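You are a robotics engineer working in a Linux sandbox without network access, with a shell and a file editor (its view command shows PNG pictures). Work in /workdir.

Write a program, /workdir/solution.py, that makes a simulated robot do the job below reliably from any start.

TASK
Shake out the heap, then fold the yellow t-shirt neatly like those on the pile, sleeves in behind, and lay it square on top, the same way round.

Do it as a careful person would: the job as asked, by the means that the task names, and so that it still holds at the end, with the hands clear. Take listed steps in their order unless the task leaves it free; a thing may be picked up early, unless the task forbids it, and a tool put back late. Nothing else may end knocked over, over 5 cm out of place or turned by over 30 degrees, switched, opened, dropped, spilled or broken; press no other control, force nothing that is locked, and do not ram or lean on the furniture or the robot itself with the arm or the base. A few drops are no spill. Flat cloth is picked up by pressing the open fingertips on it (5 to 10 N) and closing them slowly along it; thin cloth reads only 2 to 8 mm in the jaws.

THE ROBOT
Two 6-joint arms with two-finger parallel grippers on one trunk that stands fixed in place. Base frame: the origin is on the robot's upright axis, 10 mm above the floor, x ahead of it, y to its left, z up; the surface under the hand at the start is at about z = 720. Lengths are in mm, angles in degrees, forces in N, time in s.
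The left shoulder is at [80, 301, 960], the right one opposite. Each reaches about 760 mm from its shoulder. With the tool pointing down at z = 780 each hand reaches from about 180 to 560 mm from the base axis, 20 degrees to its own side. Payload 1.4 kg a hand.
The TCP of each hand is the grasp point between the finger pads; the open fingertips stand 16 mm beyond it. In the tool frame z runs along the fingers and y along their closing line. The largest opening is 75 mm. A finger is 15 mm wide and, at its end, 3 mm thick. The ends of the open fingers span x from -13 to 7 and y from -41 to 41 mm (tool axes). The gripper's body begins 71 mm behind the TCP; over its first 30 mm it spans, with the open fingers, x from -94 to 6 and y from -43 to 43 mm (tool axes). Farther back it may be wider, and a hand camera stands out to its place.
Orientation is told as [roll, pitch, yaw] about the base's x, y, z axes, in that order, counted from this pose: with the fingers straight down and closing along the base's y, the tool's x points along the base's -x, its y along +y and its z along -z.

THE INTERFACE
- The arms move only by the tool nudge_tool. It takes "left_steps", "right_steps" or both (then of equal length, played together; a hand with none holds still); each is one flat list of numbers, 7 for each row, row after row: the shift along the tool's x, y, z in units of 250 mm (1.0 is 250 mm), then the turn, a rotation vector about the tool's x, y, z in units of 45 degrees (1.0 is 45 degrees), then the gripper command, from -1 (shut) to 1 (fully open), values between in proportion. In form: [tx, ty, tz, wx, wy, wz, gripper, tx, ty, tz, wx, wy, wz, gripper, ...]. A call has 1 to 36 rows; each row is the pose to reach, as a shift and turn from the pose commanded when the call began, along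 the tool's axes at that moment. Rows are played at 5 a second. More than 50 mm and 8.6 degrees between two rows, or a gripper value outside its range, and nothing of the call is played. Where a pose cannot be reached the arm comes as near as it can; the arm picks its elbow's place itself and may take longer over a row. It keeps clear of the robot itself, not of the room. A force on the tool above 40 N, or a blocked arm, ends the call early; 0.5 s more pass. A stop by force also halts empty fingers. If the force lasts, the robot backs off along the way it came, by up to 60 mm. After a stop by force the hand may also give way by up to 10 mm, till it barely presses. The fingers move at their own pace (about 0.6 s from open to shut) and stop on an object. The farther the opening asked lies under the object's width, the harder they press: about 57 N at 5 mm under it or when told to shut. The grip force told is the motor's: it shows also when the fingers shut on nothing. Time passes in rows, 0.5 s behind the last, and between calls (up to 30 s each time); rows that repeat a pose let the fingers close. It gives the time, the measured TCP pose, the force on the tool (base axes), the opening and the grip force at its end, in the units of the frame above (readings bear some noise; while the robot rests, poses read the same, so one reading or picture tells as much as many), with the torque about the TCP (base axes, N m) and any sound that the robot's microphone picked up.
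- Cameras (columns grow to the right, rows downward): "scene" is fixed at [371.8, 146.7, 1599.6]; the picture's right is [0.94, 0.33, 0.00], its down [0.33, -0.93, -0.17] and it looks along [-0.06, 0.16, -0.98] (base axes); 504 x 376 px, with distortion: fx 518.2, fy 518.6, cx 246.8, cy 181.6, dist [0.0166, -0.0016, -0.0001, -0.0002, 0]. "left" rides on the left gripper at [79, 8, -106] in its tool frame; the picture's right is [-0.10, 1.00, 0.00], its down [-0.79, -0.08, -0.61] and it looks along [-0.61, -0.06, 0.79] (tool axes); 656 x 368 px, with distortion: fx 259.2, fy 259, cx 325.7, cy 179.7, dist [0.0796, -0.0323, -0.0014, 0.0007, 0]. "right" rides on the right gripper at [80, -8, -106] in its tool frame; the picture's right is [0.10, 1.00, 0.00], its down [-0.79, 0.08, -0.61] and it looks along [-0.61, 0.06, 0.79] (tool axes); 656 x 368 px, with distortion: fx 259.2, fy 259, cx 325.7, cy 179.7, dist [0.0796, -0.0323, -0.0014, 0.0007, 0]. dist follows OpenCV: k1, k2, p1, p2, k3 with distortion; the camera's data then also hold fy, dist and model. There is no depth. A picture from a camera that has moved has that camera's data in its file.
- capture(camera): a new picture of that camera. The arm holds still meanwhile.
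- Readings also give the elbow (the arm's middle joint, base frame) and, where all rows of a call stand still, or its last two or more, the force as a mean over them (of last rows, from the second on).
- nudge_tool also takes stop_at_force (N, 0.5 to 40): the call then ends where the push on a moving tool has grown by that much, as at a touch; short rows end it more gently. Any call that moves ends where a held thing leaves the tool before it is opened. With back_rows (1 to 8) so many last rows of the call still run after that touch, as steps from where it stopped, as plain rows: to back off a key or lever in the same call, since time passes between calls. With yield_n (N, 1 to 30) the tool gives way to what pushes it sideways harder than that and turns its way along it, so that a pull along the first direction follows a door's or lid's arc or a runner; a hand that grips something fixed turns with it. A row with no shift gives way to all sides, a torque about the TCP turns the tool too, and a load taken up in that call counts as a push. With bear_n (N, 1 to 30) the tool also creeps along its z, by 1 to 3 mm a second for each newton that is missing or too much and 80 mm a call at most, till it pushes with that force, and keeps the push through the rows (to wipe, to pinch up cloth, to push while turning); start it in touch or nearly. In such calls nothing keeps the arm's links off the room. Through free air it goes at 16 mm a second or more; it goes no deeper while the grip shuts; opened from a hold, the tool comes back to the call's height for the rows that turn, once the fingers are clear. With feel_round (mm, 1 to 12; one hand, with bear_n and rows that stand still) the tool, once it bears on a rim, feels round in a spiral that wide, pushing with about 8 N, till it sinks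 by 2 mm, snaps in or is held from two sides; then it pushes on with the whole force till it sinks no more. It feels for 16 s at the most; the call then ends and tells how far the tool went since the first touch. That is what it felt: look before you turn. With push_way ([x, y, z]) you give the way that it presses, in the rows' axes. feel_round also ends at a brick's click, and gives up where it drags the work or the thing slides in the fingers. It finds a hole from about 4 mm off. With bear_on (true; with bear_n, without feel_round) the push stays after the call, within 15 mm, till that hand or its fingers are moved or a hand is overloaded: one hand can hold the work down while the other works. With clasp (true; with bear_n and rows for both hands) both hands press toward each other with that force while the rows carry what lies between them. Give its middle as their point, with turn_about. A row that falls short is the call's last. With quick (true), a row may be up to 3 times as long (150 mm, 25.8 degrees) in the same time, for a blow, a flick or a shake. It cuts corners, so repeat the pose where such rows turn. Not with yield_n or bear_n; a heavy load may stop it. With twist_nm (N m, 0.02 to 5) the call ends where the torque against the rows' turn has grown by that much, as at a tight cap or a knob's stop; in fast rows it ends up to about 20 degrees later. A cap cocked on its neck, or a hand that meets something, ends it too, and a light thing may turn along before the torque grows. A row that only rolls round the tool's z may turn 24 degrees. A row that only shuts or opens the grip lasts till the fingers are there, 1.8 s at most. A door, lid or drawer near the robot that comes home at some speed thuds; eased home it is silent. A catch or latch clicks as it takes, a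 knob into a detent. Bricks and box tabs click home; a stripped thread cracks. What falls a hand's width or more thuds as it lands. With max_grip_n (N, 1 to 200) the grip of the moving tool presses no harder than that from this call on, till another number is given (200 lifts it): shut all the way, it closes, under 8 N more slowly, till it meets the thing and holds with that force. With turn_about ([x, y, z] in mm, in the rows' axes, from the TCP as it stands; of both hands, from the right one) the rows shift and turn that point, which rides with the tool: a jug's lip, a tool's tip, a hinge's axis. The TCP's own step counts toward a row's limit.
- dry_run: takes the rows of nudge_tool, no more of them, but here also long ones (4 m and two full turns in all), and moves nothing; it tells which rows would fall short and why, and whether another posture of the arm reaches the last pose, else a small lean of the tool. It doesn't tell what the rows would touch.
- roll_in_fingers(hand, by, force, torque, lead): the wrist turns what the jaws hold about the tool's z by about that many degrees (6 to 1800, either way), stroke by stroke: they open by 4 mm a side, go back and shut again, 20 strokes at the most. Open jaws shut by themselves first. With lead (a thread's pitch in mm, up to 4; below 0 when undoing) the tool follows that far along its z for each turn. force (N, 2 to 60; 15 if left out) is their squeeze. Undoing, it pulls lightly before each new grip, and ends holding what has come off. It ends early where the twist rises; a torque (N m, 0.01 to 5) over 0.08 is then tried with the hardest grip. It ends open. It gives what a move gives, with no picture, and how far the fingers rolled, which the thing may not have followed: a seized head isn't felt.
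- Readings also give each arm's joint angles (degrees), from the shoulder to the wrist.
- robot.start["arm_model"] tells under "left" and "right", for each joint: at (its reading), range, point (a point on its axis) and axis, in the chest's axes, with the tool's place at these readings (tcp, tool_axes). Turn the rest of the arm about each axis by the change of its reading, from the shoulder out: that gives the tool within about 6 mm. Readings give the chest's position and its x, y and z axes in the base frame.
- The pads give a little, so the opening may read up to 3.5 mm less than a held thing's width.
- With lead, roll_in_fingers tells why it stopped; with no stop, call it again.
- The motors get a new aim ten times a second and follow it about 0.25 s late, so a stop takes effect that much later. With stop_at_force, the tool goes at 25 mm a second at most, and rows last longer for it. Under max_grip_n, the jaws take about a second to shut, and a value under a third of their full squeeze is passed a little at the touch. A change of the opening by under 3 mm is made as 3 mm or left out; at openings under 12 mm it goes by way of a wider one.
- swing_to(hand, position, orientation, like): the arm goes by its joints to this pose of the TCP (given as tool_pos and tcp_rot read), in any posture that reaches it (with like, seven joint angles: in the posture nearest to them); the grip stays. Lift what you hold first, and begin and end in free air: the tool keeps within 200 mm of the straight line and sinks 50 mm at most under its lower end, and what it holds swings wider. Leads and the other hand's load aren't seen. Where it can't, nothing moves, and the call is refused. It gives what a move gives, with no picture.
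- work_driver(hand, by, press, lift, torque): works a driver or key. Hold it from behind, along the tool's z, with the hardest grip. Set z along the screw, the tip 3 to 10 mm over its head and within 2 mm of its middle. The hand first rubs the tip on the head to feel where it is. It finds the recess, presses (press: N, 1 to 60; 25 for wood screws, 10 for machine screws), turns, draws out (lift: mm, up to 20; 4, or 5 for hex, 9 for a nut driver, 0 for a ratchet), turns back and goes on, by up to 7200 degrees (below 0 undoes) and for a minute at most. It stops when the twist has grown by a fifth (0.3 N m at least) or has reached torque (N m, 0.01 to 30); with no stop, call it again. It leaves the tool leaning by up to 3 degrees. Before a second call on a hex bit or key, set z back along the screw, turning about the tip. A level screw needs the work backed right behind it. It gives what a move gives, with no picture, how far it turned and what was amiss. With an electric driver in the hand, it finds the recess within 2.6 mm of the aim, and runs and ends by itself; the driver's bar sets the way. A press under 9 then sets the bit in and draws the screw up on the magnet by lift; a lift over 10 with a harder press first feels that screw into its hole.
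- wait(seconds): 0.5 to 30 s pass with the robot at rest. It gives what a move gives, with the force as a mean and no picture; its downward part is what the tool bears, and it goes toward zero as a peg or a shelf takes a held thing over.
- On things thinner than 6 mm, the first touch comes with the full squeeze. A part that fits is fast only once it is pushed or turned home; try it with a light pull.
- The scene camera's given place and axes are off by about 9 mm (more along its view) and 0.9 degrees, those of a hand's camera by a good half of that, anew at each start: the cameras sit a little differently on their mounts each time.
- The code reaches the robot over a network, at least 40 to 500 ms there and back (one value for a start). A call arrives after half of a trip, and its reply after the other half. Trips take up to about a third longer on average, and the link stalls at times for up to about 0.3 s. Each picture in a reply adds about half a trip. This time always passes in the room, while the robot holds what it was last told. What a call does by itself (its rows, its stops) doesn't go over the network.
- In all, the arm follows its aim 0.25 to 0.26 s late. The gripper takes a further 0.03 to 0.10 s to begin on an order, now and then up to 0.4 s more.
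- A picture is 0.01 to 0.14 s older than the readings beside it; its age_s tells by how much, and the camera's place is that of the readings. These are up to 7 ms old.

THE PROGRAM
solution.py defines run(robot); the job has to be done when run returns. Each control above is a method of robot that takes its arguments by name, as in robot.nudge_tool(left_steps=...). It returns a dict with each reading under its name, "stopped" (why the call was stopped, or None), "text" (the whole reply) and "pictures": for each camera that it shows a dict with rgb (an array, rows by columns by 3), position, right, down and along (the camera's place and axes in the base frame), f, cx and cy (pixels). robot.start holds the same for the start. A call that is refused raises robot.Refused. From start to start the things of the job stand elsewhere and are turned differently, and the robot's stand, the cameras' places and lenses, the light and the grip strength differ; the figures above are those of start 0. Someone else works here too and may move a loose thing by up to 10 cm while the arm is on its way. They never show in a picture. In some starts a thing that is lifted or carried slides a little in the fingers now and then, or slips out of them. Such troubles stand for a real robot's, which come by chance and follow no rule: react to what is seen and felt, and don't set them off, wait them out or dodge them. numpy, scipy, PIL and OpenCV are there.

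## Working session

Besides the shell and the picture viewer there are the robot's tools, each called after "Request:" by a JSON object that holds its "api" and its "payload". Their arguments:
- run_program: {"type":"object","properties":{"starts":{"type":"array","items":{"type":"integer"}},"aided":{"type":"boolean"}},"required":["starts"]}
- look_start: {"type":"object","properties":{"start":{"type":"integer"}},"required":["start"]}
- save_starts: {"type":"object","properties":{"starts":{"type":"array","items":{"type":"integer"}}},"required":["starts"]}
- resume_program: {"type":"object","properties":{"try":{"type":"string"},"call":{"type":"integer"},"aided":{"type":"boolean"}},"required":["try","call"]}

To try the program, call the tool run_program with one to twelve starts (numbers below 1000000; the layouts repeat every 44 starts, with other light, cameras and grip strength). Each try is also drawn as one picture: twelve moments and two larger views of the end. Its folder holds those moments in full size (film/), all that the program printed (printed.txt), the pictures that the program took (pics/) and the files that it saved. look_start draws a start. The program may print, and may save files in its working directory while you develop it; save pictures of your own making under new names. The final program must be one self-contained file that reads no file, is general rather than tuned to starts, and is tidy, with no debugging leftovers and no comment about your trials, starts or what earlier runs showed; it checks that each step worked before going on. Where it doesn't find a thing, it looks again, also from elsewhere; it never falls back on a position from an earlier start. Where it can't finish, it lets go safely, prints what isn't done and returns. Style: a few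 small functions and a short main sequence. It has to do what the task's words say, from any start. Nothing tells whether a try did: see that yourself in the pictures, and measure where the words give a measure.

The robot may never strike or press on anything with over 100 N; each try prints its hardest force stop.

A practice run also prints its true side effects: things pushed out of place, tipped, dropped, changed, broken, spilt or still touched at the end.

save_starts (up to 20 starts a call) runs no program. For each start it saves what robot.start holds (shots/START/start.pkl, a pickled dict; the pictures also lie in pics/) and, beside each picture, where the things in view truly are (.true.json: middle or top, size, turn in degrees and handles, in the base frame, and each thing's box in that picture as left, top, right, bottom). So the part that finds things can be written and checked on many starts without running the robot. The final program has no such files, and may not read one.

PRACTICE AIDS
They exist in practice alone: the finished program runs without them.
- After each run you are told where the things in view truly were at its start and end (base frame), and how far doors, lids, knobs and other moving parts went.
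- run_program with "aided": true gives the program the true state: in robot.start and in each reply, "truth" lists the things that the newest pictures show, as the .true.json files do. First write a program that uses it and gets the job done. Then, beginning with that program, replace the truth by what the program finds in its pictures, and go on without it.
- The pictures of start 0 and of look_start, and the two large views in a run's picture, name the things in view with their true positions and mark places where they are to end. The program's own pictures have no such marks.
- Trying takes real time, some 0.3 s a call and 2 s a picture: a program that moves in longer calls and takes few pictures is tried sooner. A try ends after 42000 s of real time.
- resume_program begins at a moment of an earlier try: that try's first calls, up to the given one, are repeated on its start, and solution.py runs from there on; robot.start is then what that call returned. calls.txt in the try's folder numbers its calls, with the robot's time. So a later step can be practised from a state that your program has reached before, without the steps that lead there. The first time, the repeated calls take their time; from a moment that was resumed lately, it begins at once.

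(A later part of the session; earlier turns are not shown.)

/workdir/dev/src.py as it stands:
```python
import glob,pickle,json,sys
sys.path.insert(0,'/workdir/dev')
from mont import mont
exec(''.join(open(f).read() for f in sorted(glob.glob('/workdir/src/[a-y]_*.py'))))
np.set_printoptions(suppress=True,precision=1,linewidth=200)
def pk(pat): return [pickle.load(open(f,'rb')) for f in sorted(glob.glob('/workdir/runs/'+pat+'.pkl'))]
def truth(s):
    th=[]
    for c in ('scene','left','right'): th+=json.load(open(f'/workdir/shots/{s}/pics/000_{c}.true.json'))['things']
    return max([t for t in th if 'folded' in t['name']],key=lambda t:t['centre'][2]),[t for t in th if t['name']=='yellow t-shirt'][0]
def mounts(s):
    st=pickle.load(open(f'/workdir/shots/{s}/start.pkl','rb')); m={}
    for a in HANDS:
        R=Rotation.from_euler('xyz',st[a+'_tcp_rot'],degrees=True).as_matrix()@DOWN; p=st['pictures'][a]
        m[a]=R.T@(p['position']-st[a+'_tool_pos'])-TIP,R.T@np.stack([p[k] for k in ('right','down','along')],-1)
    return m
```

```bash
cd /workdir && cat src/e*.py src/f*.py src/g*.py
```

```text
# ---------------------------------------------------------------- handling cloth

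def pinch(rig, grips, opening, force, sweep=0, least=0.7):
    """Pick up cloth under each hand's waypoint; where too little is caught, try again farther in.

    With sweep, the hand starts so far outward and comes in as it closes, to take an edge through all its layers.
    """
    def inward(grip, by):
        return grip["at"] + by * heading(grip["inward"])

    rig.move({hand: [READY[hand], {**grip, "at": inward(grip, -sweep), "grip": opening}, dict(h=45)]
              for hand, grip in grips.items()}, quick=True)
    for farther in (0, 8, 16):
        rig.move({hand: [dict(at=inward(grip, farther - sweep), h=30, grip=opening, rows=3), dict(h=12), dict(h=1, rows=2),
                         dict(press=force, rows=3), dict(at=inward(grip, farther), grip=0, press=1.3 * force, rows=max(5, opening // 7)),
                         dict(press=force, rows=2), dict(h=12, press=0)] for hand, grip in grips.items()})
        grips = {hand: grip for hand, grip in grips.items() if not rig.holds(hand, least)}
        if not grips:
            return
        opening, force = opening + 5, force + 1
    raise Failed("the cloth was not caught")


def carry(rig, ways, **how):
    """Move with cloth in the hands and make sure that it is still there."""
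    rig.move(ways, **how)
    if not all(rig.holds(hand) for hand in ways):
        raise Failed("the cloth slipped out")


def abreast(span, way, yaw=None):
    """Waypoints for both hands side by side, from the right hand's (x, y, h, lean)."""
    return {LEFT: [dict(at=(x, y + span), h=h, yaw=20, lean=lean) for x, y, h, lean in way],
            RIGHT: [dict(at=(x, y), h=h, yaw=yaw or bearing((x, y) - ARM_BASE[RIGHT]), lean=lean) for x, y, h, lean in way]}


def let_go(rig, hands, away):
    rig.move({hand: [dict(grip=35, h=rig.state[hand]["h"] + 2, rows=2),
                     dict(at=rig.state[hand]["at"] + away, h=rig.state[hand]["h"] + 20),
                     dict(h=rig.state[hand]["h"] + 60)] for hand in hands})


def grip_at(hand, spot, inward, lean=20, h=80):
    return dict(at=spot, h=h, inward=inward, yaw=bearing(spot - ARM_BASE[hand]), lean=lean)


def can_pick(rig, hand, spot, pile):
    """Whether a hand reaches a spot on the table with its camera clear of the table and the pile."""
    joints = rig.aim(hand, dict(grip_at(hand, spot, 0), h=0, roll=0, spin=0, grip=0, press=0))
    if joints is None or spot[0] < 225:
        return False
    tip, axes = pose_for(hand, joints)
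    lens = tip + axes @ LENS
    return lens[2] - rig.table > (68 if pile.covers(lens[:2], 35) else 42)


def hand_over(rig, grip, spot):
    """Take a corner with the left hand and lay it where the right hand can take it."""
    pinch(rig, {LEFT: dict(grip, yaw=bearing(grip["at"] - ARM_BASE[LEFT]), lean=0, h=150)}, 28, 4)
    high = np.clip(length(grip["at"] - spot) / 3, 20, 130)
    carry(rig, {LEFT: [dict(at=(grip["at"] + spot) / 2, h=high), dict(at=spot, h=14, yaw=0, lean=0)]})
    let_go(rig, [LEFT], (0, 0))


def set_down(rig):
    """Lower whatever the hands hold, let it go and move them aside."""
    holding = [hand for hand in HANDS if rig.state[hand]["grip"] < 10 and rig.holds(hand)]
    aloft = any(rig.state[hand]["h"] > 150 for hand in holding)
    with suppress(Failed):
        if aloft and len(holding) == 2:
            lay_away(rig, length(rig.state[LEFT]["at"] - rig.state[RIGHT]["at"]))
        elif aloft:
            hand, spot = (LEFT, WORK_MIDDLE) if LEFT in holding else (RIGHT, HANDOVER + [0, 50])
            rig.park(RIGHT if hand == LEFT else LEFT)
            rig.move({hand: [dict(grip_at(hand, spot, 0, 40, rig.state[hand]["h"]), roll=0, spin=0), dict(h=70)]})
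    with suppress(Failed):
        rig.move({hand: [dict(grip=50, press=0, rows=4)] for hand in HANDS})
    for hand in HANDS:
        with suppress(Failed):
            rig.park(hand)


# ---------------------------------------------------------------- spreading the shirt

def ends(shirt):
    """Grips for two corners that lie far apart, as the cuffs of a heap do: the one nearer to the right arm comes first."""
    hull = cv2.convexHull(shirt.outline.astype(np.float32))[:, 0]
    apart = length(hull[:, None] - hull)
    first = apart.max(1).argmax() if shirt.area < 55000 else hull[:, 0].argmin()
    near, far = sorted(hull[[first, apart[first].argmax()]], key=lambda p: length(p - ARM_BASE[RIGHT]))
    along = bearing(far - near)
    return (grip_at(RIGHT, shirt.farthest(along + 180, 12, length(shirt.points - near) < 80), along, h=150),
            grip_at(LEFT, shirt.farthest(along, 12, length(shirt.points - far) < 80), along + 180, h=150))


def lay_away(rig, span):
    """Lower the hanging shirt onto the table so that its lower end comes to lie near the robot."""
    carry(rig, abreast(span, [(250, 185, 400, 50), (245, 185, 310, 40), (385, 210, 160, 42), (515, 236, 70, 45)]), step=38)


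def shake_out(rig, right, left):
    """Lift the shirt by its cuffs, stretch it, shake it and lay it down."""
    pinch(rig, {LEFT: left, RIGHT: right}, 28, 4)
    carry(rig, {hand: [dict(h=150, lean=42)] + way for hand, way in abreast(CUFF_SPAN - 100, [(420, 180, 430, 60)]).items()})
    carry(rig, abreast(CUFF_SPAN, [(420, 180, 430, 60)]), step=25)
    carry(rig, abreast(CUFF_SPAN, [(480, 180, 480, 72), (380, 180, 400, 52)] * 3 + [(420, 180, 430, 60)]), quick=True, step=140)
    lay_away(rig, CUFF_SPAN)
    let_go(rig, HANDS, (0, 0))


def swap_cuffs(rig, shirt, pile):
    """Lay the left cuff in front of the right one; gives grips with which each hand takes the other's cuff."""
    hand_over(rig, grip_at(LEFT, shirt.farthest(70, 12), -110), HANDOVER)
    shirt = survey(rig, LEFT, HANDOVER + [80, 80], 4, pile)
    return (grip_at(RIGHT, shirt.farthest(-110, 12, length(shirt.points - HANDOVER) < 75), 60, 32),
            grip_at(LEFT, shirt.farthest(-60, 12, shirt.points[:, 0] > HANDOVER[0] + 80), 120))


def fling(rig, right, left):
    """Take the shirt by the corners of its hem and fling it out flat."""
    pinch(rig, {LEFT: left, RIGHT: right}, 36, 4.5)
    span = length(rig.state[LEFT]["at"] - rig.state[RIGHT]["at"]) + 5
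    carry(rig, abreast(span, [(370, 255, 250, 50), (260, 265, 490, 75)], 58))
    carry(rig, abreast(span, [(388, 255, 480, 80), (510, 242, 485, 86), (512, 242, 490, 86), (505, 242, 361, 75), (474, 250, 233, 62),
                              (432, 262, 123, 45), (362, 272, 54, 35), (295, 280, 20, 30), (270, 282, 10, 28)], 58), quick=True, step=147)
    let_go(rig, HANDS, (-20, 0))


def spread_step(rig, shirt, pile):
    """Do what brings the shirt nearer to lying flat on its face, hem toward the robot."""
    right, left = grip_at(RIGHT, shirt.farthest(-145, 20), 45), grip_at(LEFT, shirt.farthest(145, 20), -45)
    hem = left["at"] - right["at"]
    opened = shirt.area > 80000 and 205 < length(hem) < 310 and abs(bearing(hem) - 90) < 25
    print('opened', opened, round(length(hem)), round(bearing(hem)), right["at"])  # DEV
    if not opened:
        right, left = ends(shirt)
    if opened and shirt.face_up:
        shake_out(rig, *swap_cuffs(rig, shirt, pile))
    elif not can_pick(rig, RIGHT, right["at"], pile):
        spot = next((spot for spot in np.linspace(right["at"], HANDOVER, 20) if can_pick(rig, RIGHT, spot, pile)), HANDOVER)
        hand_over(rig, right, spot + 25 * heading(bearing(HANDOVER - right["at"])))
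    elif opened:
        fling(rig, right, dict(left, yaw=20, lean=0))
    else:
        shake_out(rig, right, left)


def spread(rig, pile):
    """Work on the shirt until it lies flat on its face."""
    near = WORK_MIDDLE
    for _ in range(10):
        rig.park(RIGHT)
        shirt = survey(rig, LEFT, near, 4, pile)
        near = shirt.points.mean(0)
        place, overlap = shirt.as_spread()
        print('spread', place.middle, round(place.direction), round(overlap, 3))  # DEV
        checkpoint(rig, 'spread')  # DEV
        if overlap > 0.81 and not shirt.face_up and abs(place.direction) < 25:
            return shirt
        try:
            spread_step(rig, shirt, pile)
        except Failed as failure:
            print("starting afresh:", failure)
            set_down(rig)
    raise Failed("the shirt could not be spread out")


# ---------------------------------------------------------------- folding

def swing(rig, start, end, pivot, direction):
    """Bear on the cloth with the left hand and slide that spot round a pivot, which trails after it."""
    first, last = start - pivot, end - pivot
    way, turn, tail = [(start, 0)], 0, pivot
    for t in np.linspace(0, 1, 9)[1:]:
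        at = pivot + (length(first) * (1 - t) + length(last) * t) * heading(bearing(first) + t * wrap(bearing(last) - bearing(first)))
        tail = at - length(first) * heading(bearing(at - tail))
        way.append((at, wrap(bearing(at - tail) - bearing(first))))
    yaw = wrap(2 * direction + 140 + way[-1][1]) / 2 + 20 - way[-1][1] / 2
    rig.move({LEFT: [dict(at=start, h=110, yaw=yaw, lean=0, roll=0, spin=0, grip=OPEN), dict(h=55)]}, quick=True)
    rig.move({LEFT: [dict(h=15), dict(h=3, press=2, rows=3), *[dict(at=at, yaw=yaw + turn) for at, turn in way[1:]], {},
                     dict(h=23, press=0, rows=2), dict(h=100)]}, step=28)


def outermost(shirt, place, side, first, last):
    """Where to take hold of the spread shirt's side edge, between two distances from its hem."""
    along = place.local(shirt.points)[:, 0]
    return shirt.farthest(place.direction + 90 * side, 17, (along > first) & (along < last))


def lift_root(rig, place, side, reach):
    """Lift a sleeve that is tucked under by its root, and set it down so that its cuff trails outward."""
    root, high, back, roll = V('root', (45, 110, 55, 0), (22, 75, 28, 35)); root = min(reach - root, 180 - root)
    pinch(rig, {LEFT: dict(at=place.at(315, side * root), h=110, inward=place.direction - 90 * side, yaw=place.direction, lean=18)}, 24, 2.5)
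    carry(rig, {LEFT: [dict(at=place.at(315, side * (root + 8)), h=high, roll=side * roll), {},
                       dict(at=place.at(315, side * (root - back)), h=20)]}, step=30)
    let_go(rig, [LEFT], (0, 0))


def pull_cuff(rig, place, side, cuff):
    """Draw a rumpled sleeve out straight."""
    pinch(rig, {LEFT: dict(at=cuff, h=110, inward=place.direction - 90 * side, yaw=place.direction, lean=18, roll=-8 * side)}, 40, 3, 10, 1.4)
    u = np.clip(place.local(cuff)[0] + 10, 285, 318)
    carry(rig, {LEFT: [dict(h=40), dict(at=place.at(u, side * (u / 2 + 68)), h=25, roll=15 * side), dict(h=12)]}, step=25)
    let_go(rig, [LEFT], 15 * side * place.axes[1])


def free_sleeves(rig, shirt, pile):
    """See to it that both sleeves lie out flat."""
    for side in (1, -1):
        lifted = False
        for _ in range(4):
            place, _ = shirt.as_spread()
            cuff = outermost(shirt, place, side, *SLEEVE_BAND)
            reach = side * place.local(cuff)[1]
            creased = shirt.creases(Box(place.at(300, 91 * side), place.direction, (130, 62)))
            print('cuff', round(side * reach), round(100 * creased))  # DEV
            if reach > SLEEVE_OUT and not lifted:
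                break
            lifted = not lifted and creased < 0.19
            if lifted:
                lift_root(rig, place, side, reach)
            else:
                pull_cuff(rig, place, side, cuff)
            shirt = survey(rig, LEFT, place.at(210, 0), 4, pile)
    return shirt


def turn_in(rig, place, start, end, high, low, lean, roll):
    """Take the edge of the cloth and lay it over sideways, in an arc so high and ending so low."""
    side = np.sign(place.local(start)[1])
    inward = -side * place.axes[1]
    roll = next((r for r in range(roll, 0, -5) if length(end + inward * (40 + 182 * heading(r)[1]) - ARM_BASE[LEFT]) < 560), 0)
    print('turn in', start, place.local(start), place.local(end), roll)  # DEV
    pinch(rig, {LEFT: dict(at=start, h=110, inward=bearing(inward), yaw=place.direction, lean=lean, roll=-8 * side)}, 44, 3, 10, 1.4)
    carry(rig, {LEFT: [dict(at=start + (end - start) * (1 - heading(t)[0]) / 2, h=8 + (low - 4) * t / 180 + high * heading(t)[1],
                            lean=lean * (1 - t / 180), roll=side * min(roll, t / 3)) for t in range(30, 181, 30)]}, step=30)
    rig.move({LEFT: [dict(at=end + 3 * inward, h=low, grip=16, rows=3), dict(at=end + 40 * inward, h=low + 12, rows=3), dict(h=110)]})


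def fold_side(rig, shirt, pile, side):
    """Fold a side and its sleeve onto the back, narrower at the hem, which is to lie hidden."""
    place, _ = shirt.as_spread(half_folded=side > 0)
    print('place', place.middle, place.direction, _)  # DEV
    for band, u, v, narrower, arc in (((50, 60), 55, 154, 20, (50, 16, 0, 45)), (SLEEVE_BAND, 305, 220, -12, (75, 22, 18, 15))):
        for _ in range(4):
            start = outermost(shirt, place, side, *band)
            out = side * place.local(start)[1]
            if out < 105:
                break
            try:
                turn_in(rig, place, start, place.at(u, 2 * CREEP + side * (pile.size[1] - narrower - min(v, out + 55))), *arc)
            except Failed as failure:
                print("trying again:", failure)
                set_down(rig)
            shirt = survey(rig, LEFT, place.at(210, 0), 6, pile)
        else:
            raise Failed("a side of the shirt does not stay folded")
    return shirt


def draw_near(rig, shirt, pile):
    """Slide the half folded shirt, one end after the other, to where both hands reach it."""
    goal, pull = Box((274, 284), 0), -45
    for _ in range(6):
        place, _ = shirt.as_spread(half_folded=True)
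        aside = {u: goal.local(place.at(u, pull))[1] - pull for u in (315, 110)}
        print('near', place.middle, round(place.direction), round(_, 3))  # DEV
        u = max(aside, key=lambda u: abs(aside[u]))
        if abs(aside[u]) < 18:
            return shirt
        start = place.at(u, pull)
        end = goal.at(u if u > 212 else goal.local(start)[0], pull - 6 * np.sign(aside[u]))
        swing(rig, start, end, place.at(212 - 2 * (u - 212), 20), place.direction)
        shirt = survey(rig, LEFT, end, 6, pile)
    raise Failed("the shirt could not be drawn near")


def astride(box, span, way):
    """Waypoints for the hands at both sides of a box, leaning toward each other, from (u, h, lean, flip).

    flip turns what they hold forward over its end.
    """
    return {hand: [dict(at=box.at(u, side * span / 2), h=h, yaw=box.direction - 90 * side, lean=lean, roll=0,
                        spin=90 + side * flip) for u, h, lean, flip in way] for hand, side in SIDES.items()}


def take_hem(rig, shirt, strip):
    """Take both ends of the strip's hem; gives the place between the hands and their distance."""
    u, bite = 22 - strip.size[0] / 2, 30
    left, right = side_edges(shirt, strip, u).values()
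    hem, span = Box(strip.at(u, (left + right) / 2), strip.direction), left - right - 2 * bite
    for hand, (point,) in astride(hem, span, [(0, 130, 8, 0)]).items():
        pinch(rig, {hand: dict(point, inward=point["yaw"])}, 68, 3.2, 10, 2.5)
        rig.move({hand: [dict(lean=32, h=8)]})
    return hem, span


def fold_across(rig, shirt, pile):
    """Roll the hem over onto the shoulders, low so that the flaps stay shut, drawing the strip nearer between the rolls."""
    strip = shirt.box(0)
    hem, span = take_hem(rig, shirt, strip)
    span += V('taut', 10, 24)
    far, near = 435 - hem.middle[0], 285 - hem.middle[0]
    end = near + strip.size[0] - 128 - far
    line = Box(strip.at(strip.local(hem.middle)[0], 8), strip.direction)
    carry(rig, astride(hem, span, [(6, 32, 34, 40), (20, 42, 38, 90), (42, 42, 45, 140), (65, 38, 45, 180)]), step=22)
    for ahead, back in ((far, near), (end, near + 95)):
        carry(rig, astride(line, span, [(ahead - 10, 38, 45, 180), (ahead, 22, 45, 180)]), step=22)
        snap(rig, 'roll')  # DEV
        rig.move({hand: [dict(h=8, press=2, rows=4), point, {}, dict(h=26, press=0, rows=2)]
                  for hand, (point,) in astride(line, span, [(back, 8, 45, 180)]).items()}, step=18)
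        snap(rig, 'roll')  # DEV
    draw_away(rig, line, 20)
    rig.park(RIGHT)
    return survey(rig, LEFT, line.at(back, 0), 18, pile)


def draw_away(rig, box, opening):
    """Open both hands and draw them off to the sides of a box, which flattens the edges that they held."""
    rig.move({hand: [dict(at=rig.state[hand]["at"] + side * out * box.axes[1], h=rig.state[hand]["h"] + up, grip=opening, rows=4)
                     for out, up in ((3, -7), (48, 5), (58, 80))] for hand, side in SIDES.items()})


def at_side(box, u, v, h, tilt, **more):
    """A waypoint at a box's side, the jaws closing across it and their tips tilted toward its middle line."""
    return dict(at=box.at(u, v), h=h, yaw=box.direction, lean=0, roll=-np.sign(v) * tilt, **more)


def side_edges(garment, box, u):
    along, across = box.local(garment.points).T
    return {LEFT: across[abs(along - u) < 8].max(), RIGHT: across[abs(along - u) < 8].min()}


def scoop(rig, box, u, edges, bite, drag, least):
    """Take side edges through all their layers: one finger pins the cloth while the other slides under it."""
    def stance(edge, grip, **more):
        tilt = np.degrees(np.arcsin(14 / max(grip, 27)))
        return at_side(box, u, edge - np.sign(edge) * (bite + grip * (drag - heading(tilt)[0] / 2)), tilt=tilt, grip=grip, **more)

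    rig.move({hand: [READY[hand], stance(edge, OPEN, h=130), dict(h=55)] for hand, edge in edges.items()}, quick=True)
    for bite in (bite, bite + 8, bite + 16):
        rig.move({hand: [stance(edge, OPEN, h=40, rows=3), dict(h=12), dict(h=1, rows=2), dict(press=5, rows=3),
                         *[stance(edge, grip, h=1, rows=2) for grip in (55, 38, 25, 14, 0, 0)], dict(h=12, press=0)]
                  for hand, edge in edges.items()})
        edges = {hand: edge for hand, edge in edges.items() if not rig.holds(hand, least)}
        if not edges:
            return
    raise Failed("not all layers were caught")


def turn_over(rig, shirt, pile):
    """Lift the packet's right edge, draw it toward the right arm and turn it face up like a page."""
    packet = shirt.box(0)
    left, right = side_edges(shirt, packet, BALANCE).values()
    scoop(rig, packet, BALANCE, {LEFT: right}, 38, 0.2, 5.5)
    held = packet.local(rig.state[LEFT]["at"])[1]
    page, hinge = left - held + 10, Box((350, 195), 0)
    carry(rig, {LEFT: [dict(at=packet.at(BALANCE, held + 5), h=0.5 * page, roll=40)] + [
        dict(at=hinge.at(0, v * page), h=h * page, yaw=0, roll=roll) for v, h, roll in (
            (-0.7, 0.85, 30), (-0.4, 1, 20), (-0.1, 1, 5), (0.25, 0.9, -20), (0.65, 0.55, -50), (0.92, 0.22, -65), (1.05, 0.1, -65))]}, step=22)
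    rig.move({LEFT: [dict(at=hinge.at(0, 1.05 * page + out), h=h, grip=45, rows=4) for out, h in ((3, 4), (55, 14), (65, 100))]})
    return survey(rig, LEFT, hinge.at(0, 90), 18, pile)


def lay_on_pile(rig, shirt, pile):
    """Lift the packet by the middle of both sides, slack so that it hangs as a stiff trough, and set it on the pile."""
    def way(box, points):
        return {hand: [at_side(box, BALANCE + u, v + SIDES[hand] * out, h, 45) for u, out, h in points] for hand, v in held.items()}

    rig.park(LEFT)
    packet, top = shirt.box(0), pile.top
    pile = find_pile(rig, pile.middle, top)
    scoop(rig, packet, BALANCE, side_edges(shirt, packet, BALANCE), 34, 0.3, 5.5)
    held = {hand: packet.local(rig.state[hand]["at"])[1] for hand in HANDS}
    out, goal = V('sag', -14, -28), Box(pile.at(0, 3), pile.direction)
    carry(rig, way(packet, [(0, out, 50), (0, out, top + 105)]), step=18)
    carry(rig, way(goal, [(14, out, top + 105), (14, out, top + 70)]), step=22)
    snap(rig, 'over')  # DEV
    carry(rig, way(goal, [(0, 8, top + 22), (0, 10, top + 10)]), step=15)
    draw_away(rig, goal, 40)
    rig.park(LEFT)
    return survey(rig, RIGHT, pile.middle, top + 20)



# ---------------------------------------------------------------- the job

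def run(robot):
    rig = Rig(robot)
    try:
        pile = prepare(rig)
        shirt = spread(rig, pile)
        shirt = free_sleeves(rig, shirt, pile)
        shirt = fold_side(rig, shirt, pile, -1)
        shirt = draw_near(rig, shirt, pile)
        shirt = fold_side(rig, shirt, pile, 1)
        shirt = fold_across(rig, shirt, pile)
        shirt = turn_over(rig, shirt, pile)
        lay_on_pile(rig, shirt, pile)
        rig.park(RIGHT)
    except Failed as failure:
        set_down(rig)
        print("The shirt does not lie neatly folded on the pile:", failure)
```

```bash
cd /workdir && cat dev/main.py dev/hooks.py dev/mk2.sh dev/sum.sh
```

```text
def stage(rig, name, pile):
    rig.pb = (pile.middle, pile.direction, pile.size); rig.ph = pile.top; checkpoint(rig, name); TAG[0] = name
STAGES = dict(spread=lambda rig, shirt, pile: spread(rig, pile), sleeves=free_sleeves, right=lambda *a: fold_side(*a, -1), near=draw_near, sides=lambda *a: fold_side(*a, 1), across=fold_across, flip=turn_over, lay=lay_on_pile)
def main(robot, at=None):
    order = list(STAGES); shirt = None; SEED[0] = str(robot.start['right_tool_pos'])
    if at:
        rig = resume(robot, *at[:2]); pile = Box(*rig.pb, rig.ph); order = order[order.index(at[2]):order.index(at[3]) + 1]; TAG[0] = 'was'
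        if at[2] != 'spread': shirt = survey(rig, LEFT, np.array([420, 340]), 18 if at[2] in ('flip', 'lay') else 6, pile)
    else:
        rig = Rig(robot); pile = prepare(rig)
    for name in order:
        stage(rig, name, pile); shirt = STAGES[name](rig, shirt, pile)
        if name in ('sides', 'across', 'flip'): b = shirt.box(0); print('BOX', name, b.middle.round(), round(b.direction), b.size.round(), robot.shirt and (robot.shirt['lies_open'], round(robot.shirt['top_z'] - rig.table)))
        if name in ('across', 'flip'): inspect(rig, LEFT, b.middle, name)
        if name == 'lay':
            pile = Box(*rig.pb, rig.ph); inspect(rig, RIGHT, pile.middle, 'end'); rig.park(RIGHT); stage(rig, 'end', pile); keep(rig, shirt, polys=[corners(pile)]); b = shirt.box(pile.direction)
            print('END', pile.local(b.middle), round(b.direction - pile.direction), b.size - pile.size, pile.local(shirt.mark))
            if robot.shirt: truth_in(rig)

# ======== DEV HOOKS
import builtins, json, pickle, time, traceback, glob
np.set_printoptions(suppress=True, precision=1, linewidth=200)
def print(*a):
    with open('log.txt', 'a') as f: builtins.print(*a, file=f)
class Spy:
    def __init__(s, robot, n=0):
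        s.r = robot; s.start = robot.start; s.Refused = robot.Refused; s.n = n; s.t0 = time.time(); s.shirt = None; s.pile = None; s.rig = None; s.t = 0
    def __getattr__(s, name):
        def call(**kw):
            s.n += 1
            r = getattr(s.r, name)(**kw)
            for t in r.get('truth', []):
                if name == 'capture' and t['name'] == 'yellow t-shirt': s.shirt = t; s.own = np.array(t['own_corners'] + [t['neck']])
                if t['name'].startswith('folded') and (s.pile is None or t['centre'][2] >= s.pile['centre'][2] - 5): s.pile = t
            if name == 'nudge_tool' and s.rig:
                rig = s.rig; rig.reading = r; o = f"[{s.n} t={r['time_s']:.0f} w={time.time()-s.t0:.0f}]"
                for a in HANDS:
                    if a + '_steps' in kw:
                        p, R = rig.true_pose(a)
                        o += f" {a[0].upper()} {(p-[0,0,rig.table]).round().astype(int)} l{np.degrees(np.arctan2(-R[2,0],-R[2,2])):.0f} e{(rig.read_pose(a)[0]-rig.command[a][0]).round().astype(int)} g{r[a+'_gripper_width']}"
                print(o, r['stopped'] or '', *[l for l in r['text'].split('\n') if 'out of reach' in l or 'sound' in l])
            return r
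        return call
_look = Rig.picture
def save(rig, p, name):
    s = rig.robot; f = f'{s.n:03d}_{name}'
    cv2.imwrite(f + '.png', p['rgb'][:, :, ::-1])
    d = {k: v for k, v in p.items() if k not in ('rgb', 'free')}
    if 'place' in p: d.update(position=p['place'], right=p['axes'][:, 0], down=p['axes'][:, 1], along=p['axes'][:, 2]); pickle.dump(dict(p, zt=rig.table, shirt=s.shirt, pile=s.pile), open(f + '.pkl', 'wb'))
    json.dump({**{k: (v.tolist() if isinstance(v, np.ndarray) else v) for k, v in d.items()}, 'shirt': s.shirt, 'zt': float(rig.table)}, open(f + '.json', 'w'))
def look(self, hand, **where):
    p = _look(self, hand, **where); save(self, p, TAG[0] + '_' + hand); return p
Rig.picture = look
TAG = ['cal']
def snap(rig, name='f'):
    save(rig, rig.robot.capture(camera='scene')['pictures']['scene'], name + '_scene')
    s = rig.robot
    if s.shirt: print(f'[{s.n}] own', s.own.astype(int).tolist(), 'open', s.shirt['lies_open'], 'top', round(s.shirt['top_z'] - rig.table))
def checkpoint(rig, name):
    s = rig.robot; pickle.dump({k: v for k, v in vars(rig).items() if k != 'robot'}, open(f'rig{s.n}.pk', 'wb')); print('CHECKPOINT', name, s.n)
def resume(robot, run, n):
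    rig = Rig.__new__(Rig); vars(rig).update(pickle.load(open(f'/workdir/runs/{run}/rig{n}.pk', 'rb'))); rig.robot = robot; robot.n = n; robot.rig = rig; [v.setdefault('spin', 0) for v in rig.state.values()]; return rig
_init = Rig.__init__
def init(self, robot): robot.rig = self; _init(self, robot)
Rig.__init__ = init
def run(robot):
    try: main(Spy(robot))
    except Exception: print(traceback.format_exc()); builtins.print('CRASH')
_survey = survey
def survey(rig, hand, near, height, ignore=None):
    return keep(rig, _survey(rig, hand, near, height, ignore))
def keep(rig, g, **more):
    s = rig.robot
    v = g.view; im = v.rgb.astype(np.uint8)
    pickle.dump(dict(rgb=im, seen=v.seen, patch=g.patch, low=v.low, cell=v.cell, shirt=s.shirt, pile=s.pile, **more), open(f'{s.n:03d}_{TAG[0]}.top', 'wb'))
    print(f'[{s.n}] survey {TAG[0]} area {g.area:.0f} print {v.printed(g.patch)[1]:.3f}', (s.own[:, :2].astype(int).tolist(), s.shirt['lies_open'], round(s.shirt['top_z'] - rig.table)) if s.shirt else '')
    return g
def hands(rig, which=HANDS):
    for a in which: im = rig.robot.capture(camera=a)['pictures'][a]['rgb'][70:270, 200:460, ::-1]; cv2.imwrite(f'{rig.robot.n:03d}_{a[0]}.hand.png', im)
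def corners(b): return [b.at(i * b.size[0] / 2, j * b.size[1] / 2) for i, j in ((-1, -1), (-1, 1), (1, 1), (1, -1))]
def variant(first):
    import os
    return max(int(d[:3]) for d in os.listdir('/workdir/runs') if os.path.exists(f'/workdir/runs/{d}/film.png')) + 1 - first
def truth_in(rig):
    s, p = rig.robot.shirt, rig.robot.pile; b = Box(p['centre'][:2], p['yaw'] + 90)
    print('TRUE corners', b.local(np.array(s['corners'])[:, :2]).astype(int).tolist(), 'own', np.c_[b.local(rig.robot.own[:, :2]), rig.robot.own[:, 2] - p['foot_top_z'][1]].astype(int).tolist(), 'top', s['top_z'] - p['foot_top_z'][1], s['lies_open'])
import zlib
CHOSEN = {}; SEED = ['']
def V(name, *options):
    if name not in CHOSEN:
        CHOSEN[name] = options[np.random.default_rng(zlib.crc32((name + SEED[0]).encode())).integers(len(options))]; print('VAR', name, CHOSEN[name])
    return CHOSEN[name]
def inspect(rig, hand, near, name):
    side = -1 if hand == LEFT else 1; d = bearing(near - ARM_BASE[hand]); P = []; old = TAG[0]; TAG[0] = 'x'
    turn = dict(yaw=d + 85 * side, lean=-16, roll=-28 * side)
    for r, k in ((370, 5), (320, 8), (260, 5), (340, 17), (330, -3)):
        tip = np.append(ARM_BASE[hand] + r * heading(d - side * k), 435) - tool_axes(**turn) @ LENS
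        with suppress(Failed): P.append(rig.look(hand, at=tip[:2], h=tip[2], **turn))
    pickle.dump(dict(P=P, zt=rig.table, near=near, pb=rig.pb, ph=rig.ph), open(f'{rig.robot.n:03d}_{name}.stereo', 'wb')); TAG[0] = old
#!/bin/bash
cd /workdir; (cat src/[a-y]_*.py dev/hooks.py -) > solution.py; python3 -m py_compile solution.py
#!/bin/bash
cd /workdir; date +%d-%H:%M; for d in $(ls -d runs/$1* | sort -t t -k3 -n); do echo "${d#runs/}: $(grep -h -E "${2:-^spread|CHECK|BOX|END|Failed|afresh|Error}" $d/log.txt | grep -v raise | sed -e 's/CHECKPOINT //' -e 's/<run_path>.//' | cut -c1-${W:-70} | tr -s ' ' | tr '\n' ';')"; done
```

```bash
cd /workdir && dev/mk2.sh < dev/main.py && cp -r src src087
```

```text
(no output)
```

Request:
{"api": "run_program", "payload": {"starts": [0,1,5,6,8,9,12,13,15,16,18,19], "aided": true}}

```text
start 0: the program ran to its end; ended at 485 s after 315 calls; force stops 0; side effects: none; picture: runs/087_start0/film.png
truly, at the start (base frame, mm): yellow t-shirt middle [441.0, 305.0, 752.0], its own corners (two of the hem, then the upper outer ends) [[438.0, 384.0, 722.0], [445.0, 312.0, 722.0], [341.0, 258.0, 721.0], [519.0, 358.0, 721.0]], the middle of its top edge [416.0, 222.0, 725.0], 20% lying open; folded yellow t-shirt middle [356.0, -78.0, 752.0], turned -105.0 degrees; folded yellow t-shirt middle [366.0, -79.0, 730.0], turned -108.0 degrees
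truly, at the end (base frame, mm): yellow t-shirt middle [339.0, -81.0, 781.0], its own corners (two of the hem, then the upper outer ends) [[370.0, -17.0, 776.0], [337.0, -140.0, 774.0], [356.0, -99.0, 778.0], [345.0, -126.0, 794.0]], the middle of its top edge [425.0, -112.0, 766.0], 25% lying open

start 1: the program ran to its end; ended at 243 s after 168 calls; force stops 0; side effects: none; picture: runs/087_start1/film.png
truly, at the start (base frame, mm): yellow t-shirt middle [437.0, 291.0, 756.0], its own corners (two of the hem, then the upper outer ends) [[437.0, 370.0, 726.0], [442.0, 298.0, 726.0], [336.0, 248.0, 726.0], [517.0, 341.0, 726.0]], the middle of its top edge [409.0, 209.0, 730.0], 20% lying open; folded yellow t-shirt middle [367.0, -92.0, 756.0], turned -95.0 degrees; folded yellow t-shirt middle [377.0, -91.0, 735.0], turned -97.0 degrees
truly, at the end (base frame, mm): yellow t-shirt middle [539.0, 545.0, 731.0], its own corners (two of the hem, then the upper outer ends) [[330.0, 416.0, 735.0], [375.0, 693.0, 726.0], [659.0, 587.0, 753.0], [550.0, 313.0, 731.0]], the middle of its top edge [714.0, 512.0, 726.0], 76% lying open
CRASH

start 5: the program ran to its end; ended at 514 s after 359 calls; force stops 0; side effects: none; picture: runs/087_start5/film.png
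truly, at the start (base frame, mm): yellow t-shirt middle [407.0, 230.0, 769.0], its own corners (two of the hem, then the upper outer ends) [[403.0, 309.0, 739.0], [412.0, 237.0, 739.0], [309.0, 182.0, 739.0], [484.0, 285.0, 739.0]], the middle of its top edge [384.0, 147.0, 743.0], 20% lying open; folded yellow t-shirt middle [347.0, -103.0, 769.0], turned -89.0 degrees; folded yellow t-shirt middle [357.0, -99.0, 748.0], turned -91.0 degrees
truly, at the end (base frame, mm): yellow t-shirt middle [333.0, -107.0, 796.0], its own corners (two of the hem, then the upper outer ends) [[387.0, -67.0, 791.0], [374.0, -180.0, 783.0], [390.0, -98.0, 794.0], [344.0, -137.0, 798.0]], the middle of its top edge [440.0, -95.0, 781.0], 27% lying open; folded yellow t-shirt middle [347.0, -103.0, 769.0], turned -89.0 degrees

start 6: the program ran to its end; ended at 510 s after 317 calls; force stops 0; side effects: none; picture: runs/087_start6/film.png
truly, at the start (base frame, mm): yellow t-shirt middle [460.0, 333.0, 769.0], its own corners (two of the hem, then the upper outer ends) [[453.0, 412.0, 739.0], [464.0, 340.0, 739.0], [363.0, 282.0, 738.0], [535.0, 390.0, 738.0]], the middle of its top edge [439.0, 249.0, 742.0], 20% lying open; folded yellow t-shirt middle [385.0, -64.0, 769.0], turned -95.0 degrees; folded yellow t-shirt middle [395.0, -67.0, 747.0], turned -97.0 degrees
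truly, at the end (base frame, mm): yellow t-shirt middle [372.0, -55.0, 795.0], its own corners (two of the hem, then the upper outer ends) [[372.0, 5.0, 797.0], [398.0, -141.0, 780.0], [440.0, -58.0, 788.0], [410.0, -95.0, 798.0]], the middle of its top edge [486.0, -69.0, 781.0], 29% lying open

start 8: the program ran to its end; ended at 498 s after 346 calls; force stops 0; side effects: none; picture: runs/087_start8/film.png
truly, at the start (base frame, mm): yellow t-shirt middle [431.0, 269.0, 753.0], its own corners (two of the hem, then the upper outer ends) [[432.0, 349.0, 723.0], [436.0, 276.0, 722.0], [330.0, 226.0, 722.0], [512.0, 319.0, 722.0]], the middle of its top edge [404.0, 187.0, 726.0], 20% lying open; folded yellow t-shirt middle [322.0, -106.0, 752.0], turned -67.0 degrees; folded yellow t-shirt middle [329.0, -102.0, 731.0], turned -69.0 degrees
truly, at the end (base frame, mm): yellow t-shirt middle [306.0, -99.0, 781.0], its own corners (two of the hem, then the upper outer ends) [[338.0, -54.0, 771.0], [352.0, -179.0, 772.0], [367.0, -83.0, 771.0], [348.0, -71.0, 775.0]], the middle of its top edge [406.0, -65.0, 765.0], 28% lying open; folded yellow t-shirt middle [322.0, -106.0, 752.0], turned -67.0 degrees

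start 9: the program ran to its end; ended at 508 s after 324 calls; force stops 0; side effects: none; picture: runs/087_start9/film.png
truly, at the start (base frame, mm): yellow t-shirt middle [476.0, 313.0, 764.0], its own corners (two of the hem, then the upper outer ends) [[478.0, 234.0, 733.0], [472.0, 306.0, 733.0], [576.0, 358.0, 733.0], [397.0, 261.0, 733.0]], the middle of its top edge [502.0, 396.0, 737.0], 20% lying open; folded yellow t-shirt middle [403.0, -84.0, 763.0], turned -103.0 degrees; folded yellow t-shirt middle [413.0, -87.0, 742.0], turned -106.0 degrees
truly, at the end (base frame, mm): yellow t-shirt middle [397.0, -51.0, 791.0], its own corners (two of the hem, then the upper outer ends) [[402.0, 18.0, 792.0], [366.0, -125.0, 789.0], [411.0, -58.0, 774.0], [421.0, 9.0, 769.0]], the middle of its top edge [441.0, -28.0, 780.0], 25% lying open

start 12: the program ran to its end; ended at 446 s after 283 calls; force stops 0; side effects: none; picture: runs/087_start12/film.png
truly, at the start (base frame, mm): yellow t-shirt middle [444.0, 323.0, 752.0], its own corners (two of the hem, then the upper outer ends) [[447.0, 244.0, 722.0], [439.0, 316.0, 722.0], [542.0, 372.0, 722.0], [366.0, 270.0, 722.0]], the middle of its top edge [467.0, 407.0, 725.0], 20% lying open; folded yellow t-shirt middle [362.0, 49.0, 752.0], turned -116.0 degrees; folded yellow t-shirt middle [371.0, 53.0, 730.0], turned -119.0 degrees
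truly, at the end (base frame, mm): yellow t-shirt middle [351.0, 43.0, 778.0], its own corners (two of the hem, then the upper outer ends) [[400.0, 88.0, 778.0], [379.0, -38.0, 763.0], [380.0, 68.0, 767.0], [389.0, 1.0, 779.0]], the middle of its top edge [434.0, 9.0, 764.0], 25% lying open

start 13: the program ran to its end; ended at 509 s after 339 calls; force stops 0; side effects: none; picture: runs/087_start13/film.png
truly, at the start (base frame, mm): yellow t-shirt middle [456.0, 337.0, 760.0], its own corners (two of the hem, then the upper outer ends) [[460.0, 258.0, 730.0], [451.0, 330.0, 730.0], [554.0, 386.0, 730.0], [379.0, 283.0, 730.0]], the middle of its top edge [479.0, 421.0, 734.0], 20% lying open; folded yellow t-shirt middle [386.0, 31.0, 760.0], turned -104.0 degrees; folded yellow t-shirt middle [396.0, 30.0, 739.0], turned -107.0 degrees
truly, at the end (base frame, mm): yellow t-shirt middle [377.0, 32.0, 787.0], its own corners (two of the hem, then the upper outer ends) [[402.0, 104.0, 783.0], [384.0, -20.0, 796.0], [431.0, 43.0, 774.0], [426.0, -21.0, 803.0]], the middle of its top edge [441.0, 27.0, 772.0], 25% lying open

start 15: the program ran to its end; ended at 490 s after 319 calls; force stops 0; side effects: none; picture: runs/087_start15/film.png
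truly, at the start (base frame, mm): yellow t-shirt middle [413.0, 278.0, 755.0], its own corners (two of the hem, then the upper outer ends) [[410.0, 357.0, 725.0], [418.0, 284.0, 725.0], [314.0, 230.0, 724.0], [491.0, 331.0, 724.0]], the middle of its top edge [389.0, 194.0, 728.0], 20% lying open; folded yellow t-shirt middle [303.0, -72.0, 755.0], turned -107.0 degrees; folded yellow t-shirt middle [313.0, -71.0, 733.0], turned -110.0 degrees
truly, at the end (base frame, mm): yellow t-shirt middle [283.0, -76.0, 781.0], its own corners (two of the hem, then the upper outer ends) [[329.0, -27.0, 776.0], [298.0, -145.0, 768.0], [308.0, -67.0, 779.0], [311.0, -129.0, 784.0]], the middle of its top edge [377.0, -108.0, 767.0], 26% lying open

start 16: the program ran to its end; ended at 453 s after 251 calls; force stops 0; side effects: gift tee is still touched; picture: runs/087_start16/film.png
truly, at the start (base frame, mm): yellow t-shirt middle [422.0, 298.0, 760.0], its own corners (two of the hem, then the upper outer ends) [[428.0, 219.0, 730.0], [418.0, 291.0, 730.0], [519.0, 350.0, 729.0], [346.0, 242.0, 729.0]], the middle of its top edge [442.0, 383.0, 733.0], 20% lying open; folded yellow t-shirt middle [425.0, -104.0, 759.0], turned -74.0 degrees; folded yellow t-shirt middle [435.0, -91.0, 738.0], turned -76.0 degrees
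truly, at the end (base frame, mm): yellow t-shirt middle [349.0, 301.0, 743.0], its own corners (two of the hem, then the upper outer ends) [[338.0, 362.0, 751.0], [408.0, 220.0, 731.0], [377.0, 317.0, 739.0], [399.0, 255.0, 740.0]], the middle of its top edge [479.0, 290.0, 730.0], 27% lying open; folded yellow t-shirt middle [435.0, -91.0, 738.0], turned -76.0 degrees; folded yellow t-shirt middle [425.0, -104.0, 759.0], turned -74.0 degrees
CRASH

start 18: the program ran to its end; ended at 379 s after 264 calls; force stops 0; side effects: none; picture: runs/087_start18/film.png
truly, at the start (base frame, mm): yellow t-shirt middle [384.0, 325.0, 766.0], its own corners (two of the hem, then the upper outer ends) [[394.0, 247.0, 736.0], [380.0, 318.0, 735.0], [478.0, 381.0, 735.0], [311.0, 265.0, 735.0]], the middle of its top edge [400.0, 410.0, 739.0], 20% lying open; folded yellow t-shirt middle [350.0, 23.0, 765.0], turned -109.0 degrees; folded yellow t-shirt middle [358.0, 28.0, 744.0], turned -112.0 degrees; laundry basket middle [659.0, -27.0, 777.0], turned -86.0 degrees
truly, at the end (base frame, mm): yellow t-shirt middle [334.0, 32.0, 791.0], its own corners (two of the hem, then the upper outer ends) [[352.0, 91.0, 787.0], [347.0, -43.0, 792.0], [373.0, 7.0, 781.0], [364.0, -9.0, 794.0]], the middle of its top edge [411.0, -37.0, 777.0], 29% lying open

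start 19: the program ran to its end; ended at 516 s after 291 calls; force stops 0; side effects: none; picture: runs/087_start19/film.png
truly, at the start (base frame, mm): yellow t-shirt middle [468.0, 332.0, 754.0], its own corners (two of the hem, then the upper outer ends) [[472.0, 253.0, 724.0], [464.0, 325.0, 724.0], [567.0, 381.0, 723.0], [391.0, 278.0, 723.0]], the middle of its top edge [492.0, 416.0, 727.0], 20% lying open; folded yellow t-shirt middle [382.0, -12.0, 753.0], turned -74.0 degrees; folded yellow t-shirt middle [391.0, -1.0, 732.0], turned -76.0 degrees
truly, at the end (base frame, mm): yellow t-shirt middle [369.0, 1.0, 780.0], its own corners (two of the hem, then the upper outer ends) [[336.0, 63.0, 791.0], [437.0, -88.0, 770.0], [391.0, 42.0, 778.0], [423.0, -26.0, 787.0]], the middle of its top edge [478.0, 19.0, 765.0], 27% lying open
```

```bash
cd /workdir && W=75 dev/sum.sh 087 '^cuff|VAR|BOX|Failed|afresh|again|Error|^END'; grep ^TRUE runs/087*/log.txt | cut -c10-; python3 dev/stereo.py 087 across,flip,end 9
```

```text
04-15:17
087_start0: cuff 194 11;VAR root (22, 75, 28, 35);cuff 165 11;cuff 214 6;cuff -222 7;BOX sides [468. 290.] 4 [419. 175.] (0.49, 45);VAR taut 24;BOX across [384. 284.] 7 [247. 182.] (0.31, 44);BOX flip [362. 280.] -6 [230. 201.] (0.31, 47);VAR sag -14;END [-2. -7.8] 2 [-7.6 13.9] [-14.3 -13.7];
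087_start1: cuff 115 30;cuff 136 38;cuff 147 43;Failed: [598. 696.] is out of the left hand's reach;
087_start5: cuff 197 11;VAR root (22, 75, 28, 35);cuff 192 12;cuff 215 9;cuff -179 9;cuff -162 14;cuff -201 8;cuff -151 28;BOX sides [479. 291.] 4 [413. 173.] (0.48, 46);VAR taut 24;BOX across [385. 286.] 11 [242. 181.] (0.31, 49);BOX flip [360. 274.] -3 [225. 194.] (0.3, 52);VAR sag -14;END [-2.6 -3. ] 2 [-3.7 5.7] [-15.2 -3.1];
087_start6: cuff 201 7;VAR root (45, 110, 55, 0);cuff 151 40;cuff 212 13;cuff -219 11;BOX sides [475. 283.] 5 [417. 168.] (0.47, 57);VAR taut 24;BOX across [390. 283.] 4 [241. 179.] (0.3, 58);BOX flip [360. 275.] -6 [230. 195.] (0.31, 53);VAR sag -28;END [-3. 5.5] 4 [ 0.4 13.3] [-18.7 6.2];
087_start8: cuff 156 12;VAR root (22, 75, 28, 35);cuff 131 25;cuff 145 39;cuff 162 25;cuff -214 14;BOX sides [503. 289.] -6 [405. 170.] (0.48, 45);VAR taut 10;BOX across [373. 289.] -11 [234. 196.] (0.32, 47);BOX flip [361. 278.] -8 [224. 208.] (0.32, 67);VAR sag -14;END [ 1.3 10.7] -3 [-14.9 28.1] [-19.5 13.2];
087_start9: cuff 183 13;VAR root (45, 110, 55, 0);cuff 118 52;cuff 142 42;cuff 179 20;cuff -212 35;BOX sides [468. 286.] 6 [399. 176.] (0.49, 39);VAR taut 24;BOX across [409. 281.] 4 [261. 191.] (0.35, 39);BOX flip [355. 290.] -6 [238. 193.] (0.31, 35);VAR sag -28;END [-2.9 17.9] 0 [-6. 35.4] [15.3 48.6];
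087_start12: cuff 185 8;VAR root (45, 110, 55, 0);cuff 126 39;cuff 217 30;cuff -217 14;BOX sides [458. 283.] 7 [415. 177.] (0.5, 31);VAR taut 10;BOX across [376. 270.] 12 [236. 177.] (0.3, 58);BOX flip [366. 281.] -7 [216. 178.] (0.27, 59);VAR sag -14;END [-2.9 -0.7] 1 [-7.4 -2.4] [-15.2 -14.5];
087_start13: cuff 195 17;VAR root (45, 110, 55, 0);cuff 127 43;cuff 218 35;cuff -180 7;cuff -117 26;cuff -199 15;cuff -122 28;BOX sides [461. 293.] 5 [409. 171.] (0.48, 35);VAR taut 10;BOX across [384. 287.] 11 [250. 181.] (0.32, 49);BOX flip [350. 292.] -8 [215. 199.] (0.3, 61);VAR sag -14;END [-4.6 -0.6] -1 [-9. 7.] [ 9.2 -3.3];
087_start15: cuff 192 5;VAR root (22, 75, 28, 35);cuff 193 6;cuff 219 6;cuff -227 5;BOX sides [464. 287.] 4 [419. 172.] (0.49, 42);VAR taut 24;BOX across [371. 292.] 10 [247. 179.] (0.31, 45);BOX flip [360. 284.] -10 [238. 190.] (0.32, 43);VAR sag -14;END [-2.5 -5.5] 5 [-3.6 11.6] [-12.8 -23.5];
087_start16: cuff 214 6;cuff -226 6;BOX sides [473. 287.] 4 [407. 168.] (0.47, 35);VAR taut 10;BOX across [376. 290.] 11 [237. 178.] (0.3, 48);BOX flip [357. 290.] -6 [227. 185.] (0.3, 39);Failed: not all layers were caught;
087_start18: cuff 137 37;cuff 216 12;cuff -221 14;BOX sides [460. 281.] 6 [419. 175.] (0.5, 38);VAR taut 10;BOX across [381. 280.] 15 [257. 185.] (0.34, 44);BOX flip [356. 286.] 5 [222. 218.] (0.32, 56);VAR sag -14;END [-6.4 2.7] -7 [ 3. 15.4] [-3.6 -9.9];
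087_start19: cuff 179 3;VAR root (22, 75, 28, 35);cuff 177 5;cuff 212 0;cuff -224 5;BOX sides [467. 283.] 7 [413. 163.] (0.46, 39);VAR taut 10;BOX across [376. 277.] 8 [248. 175.] (0.31, 46);BOX flip [358. 280.] -3 [240. 183.] (0.31, 41);VAR sag -14;END [-1. 8.7] -2 [-5.4 13.5] [-5.4 16.8];
start0/log.txt:TRUE corners [[-91, -100], [78, -108], [95, 59], [-111, 77]] own [[-2, 62, 14], [-2, -64, 12], [5, -20, 16], [1, -49, 32], [75, -14, 4]] top 51.0 0.25
start12/log.txt:TRUE corners [[-89, -74], [88, -71], [72, 115], [-113, 87]] own [[18, 78, 16], [26, -49, 1], [3, 54, 5], [27, -8, 17], [69, 8, 2]] top 45.0 0.25
start13/log.txt:TRUE corners [[-77, -106], [59, -93], [94, 88], [-103, 89]] own [[-2, 74, 13], [10, -49, 26], [40, 22, 4], [51, -40, 33], [54, 9, 2]] top 59.0 0.25
start15/log.txt:TRUE corners [[-84, -110], [84, -96], [71, 84], [-127, 58]] own [[11, 50, 11], [16, -71, 3], [3, 6, 14], [24, -52, 19], [81, -12, 2]] top 45.0 0.26
start18/log.txt:TRUE corners [[-100, -76], [72, -113], [89, 80], [-118, 102]] own [[-20, 64, 11], [18, -63, 16], [26, -7, 5], [23, -25, 18], [77, -36, 1]] top 49.0 0.29
start19/log.txt:TRUE corners [[-104, 100], [-86, -76], [73, -87], [101, 100]] own [[-23, 84, 27], [31, -88, 6], [23, 49, 14], [35, -24, 23], [100, 3, 1]] top 51.0 0.27
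start5/log.txt:TRUE corners [[-116, 72], [-87, -98], [68, -108], [94, 91]] own [[40, 35, 12], [25, -77, 4], [43, 4, 15], [-3, -33, 19], [93, 6, 2]] top 49.0 0.27
start6/log.txt:TRUE corners [[-84, -87], [86, -82], [85, 102], [-122, 85]] own [[-18, 67, 18], [19, -75, 1], [54, 10, 9], [27, -28, 19], [101, 3, 2]] top 49.0 0.29
start8/log.txt:TRUE corners [[-92, 109], [-88, -72], [62, -108], [74, 116]] own [[35, 41, 8], [0, -78, 9], [50, 3, 8], [37, 22, 12], [93, 4, 2]] top 60.0 0.28
start9/log.txt:TRUE corners [[-88, -69], [50, -65], [95, 108], [-107, 109]] own [[-24, 100, 19], [-27, -47, 16], [1, 28, 1], [-3, 95, -4], [24, 64, 7]] top 60.0 0.25
087/0 across h[12, 26, 36, 38]
087/5 across h[10, 26, 34, 44]
087/6 across h[8, 22, 30, 40]
087/8 across h[14, 26, 36, 74]
087/9 across h[14, 24, 40, 52]
087/12 across h[10, 28, 44, 58]
087/13 across h[14, 26, 40, 52]
087/15 across h[16, 28, 38, 44]
087/16 across h[16, 30, 38, 50]
087/18 across h[10, 26, 40, 56]
087/19 across h[14, 28, 38, 42]
087/0 flip h[8, 26, 38, 74]
087/5 flip h[18, 24, 32, 38]
087/6 flip h[6, 22, 32, 40]
087/8 flip h[14, 26, 38, 74]
087/9 flip h[24, 32, 40, 52]
087/12 flip h[14, 28, 42, 54]
087/13 flip h[22, 30, 44, 74]
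087/15 flip h[14, 28, 38, 42]
087/16 flip h[14, 30, 34, 38]
087/18 flip h[22, 30, 48, 72]
087/19 flip h[16, 30, 34, 42]
087/0 end h[18, 26, 36, 74] u[-110, 103] v[-110, 105] 213x215 fill 0.80
087/5 end h[22, 30, 38, 74] u[-113, 105] v[-106, 92] 218x198 fill 0.85
087/6 end h[10, 20, 30, 64] u[-114, 116] v[-96, 105] 230x201 fill 0.79
087/8 end h[14, 26, 36, 74] u[-102, 99] v[-110, 120] 201x230 fill 0.79
087/9 end h[32, 40, 54, 64] u[-110, 102] v[-90, 121] 212x211 fill 0.92
087/12 end h[18, 24, 36, 42] u[-109, 100] v[-100, 120] 209x220 fill 0.82
087/13 end h[20, 26, 38, 52] u[-116, 103] v[-106, 119] 219x225 fill 0.76
087/15 end h[24, 34, 44, 73] u[-123, 103] v[-111, 100] 226x211 fill 0.79
087/18 end h[18, 26, 38, 44] u[-116, 99] v[-116, 119] 215x235 fill 0.78
087/19 end h[24, 34, 44, 48] u[-106, 119] v[-90, 106] 225x196 fill 0.89
```

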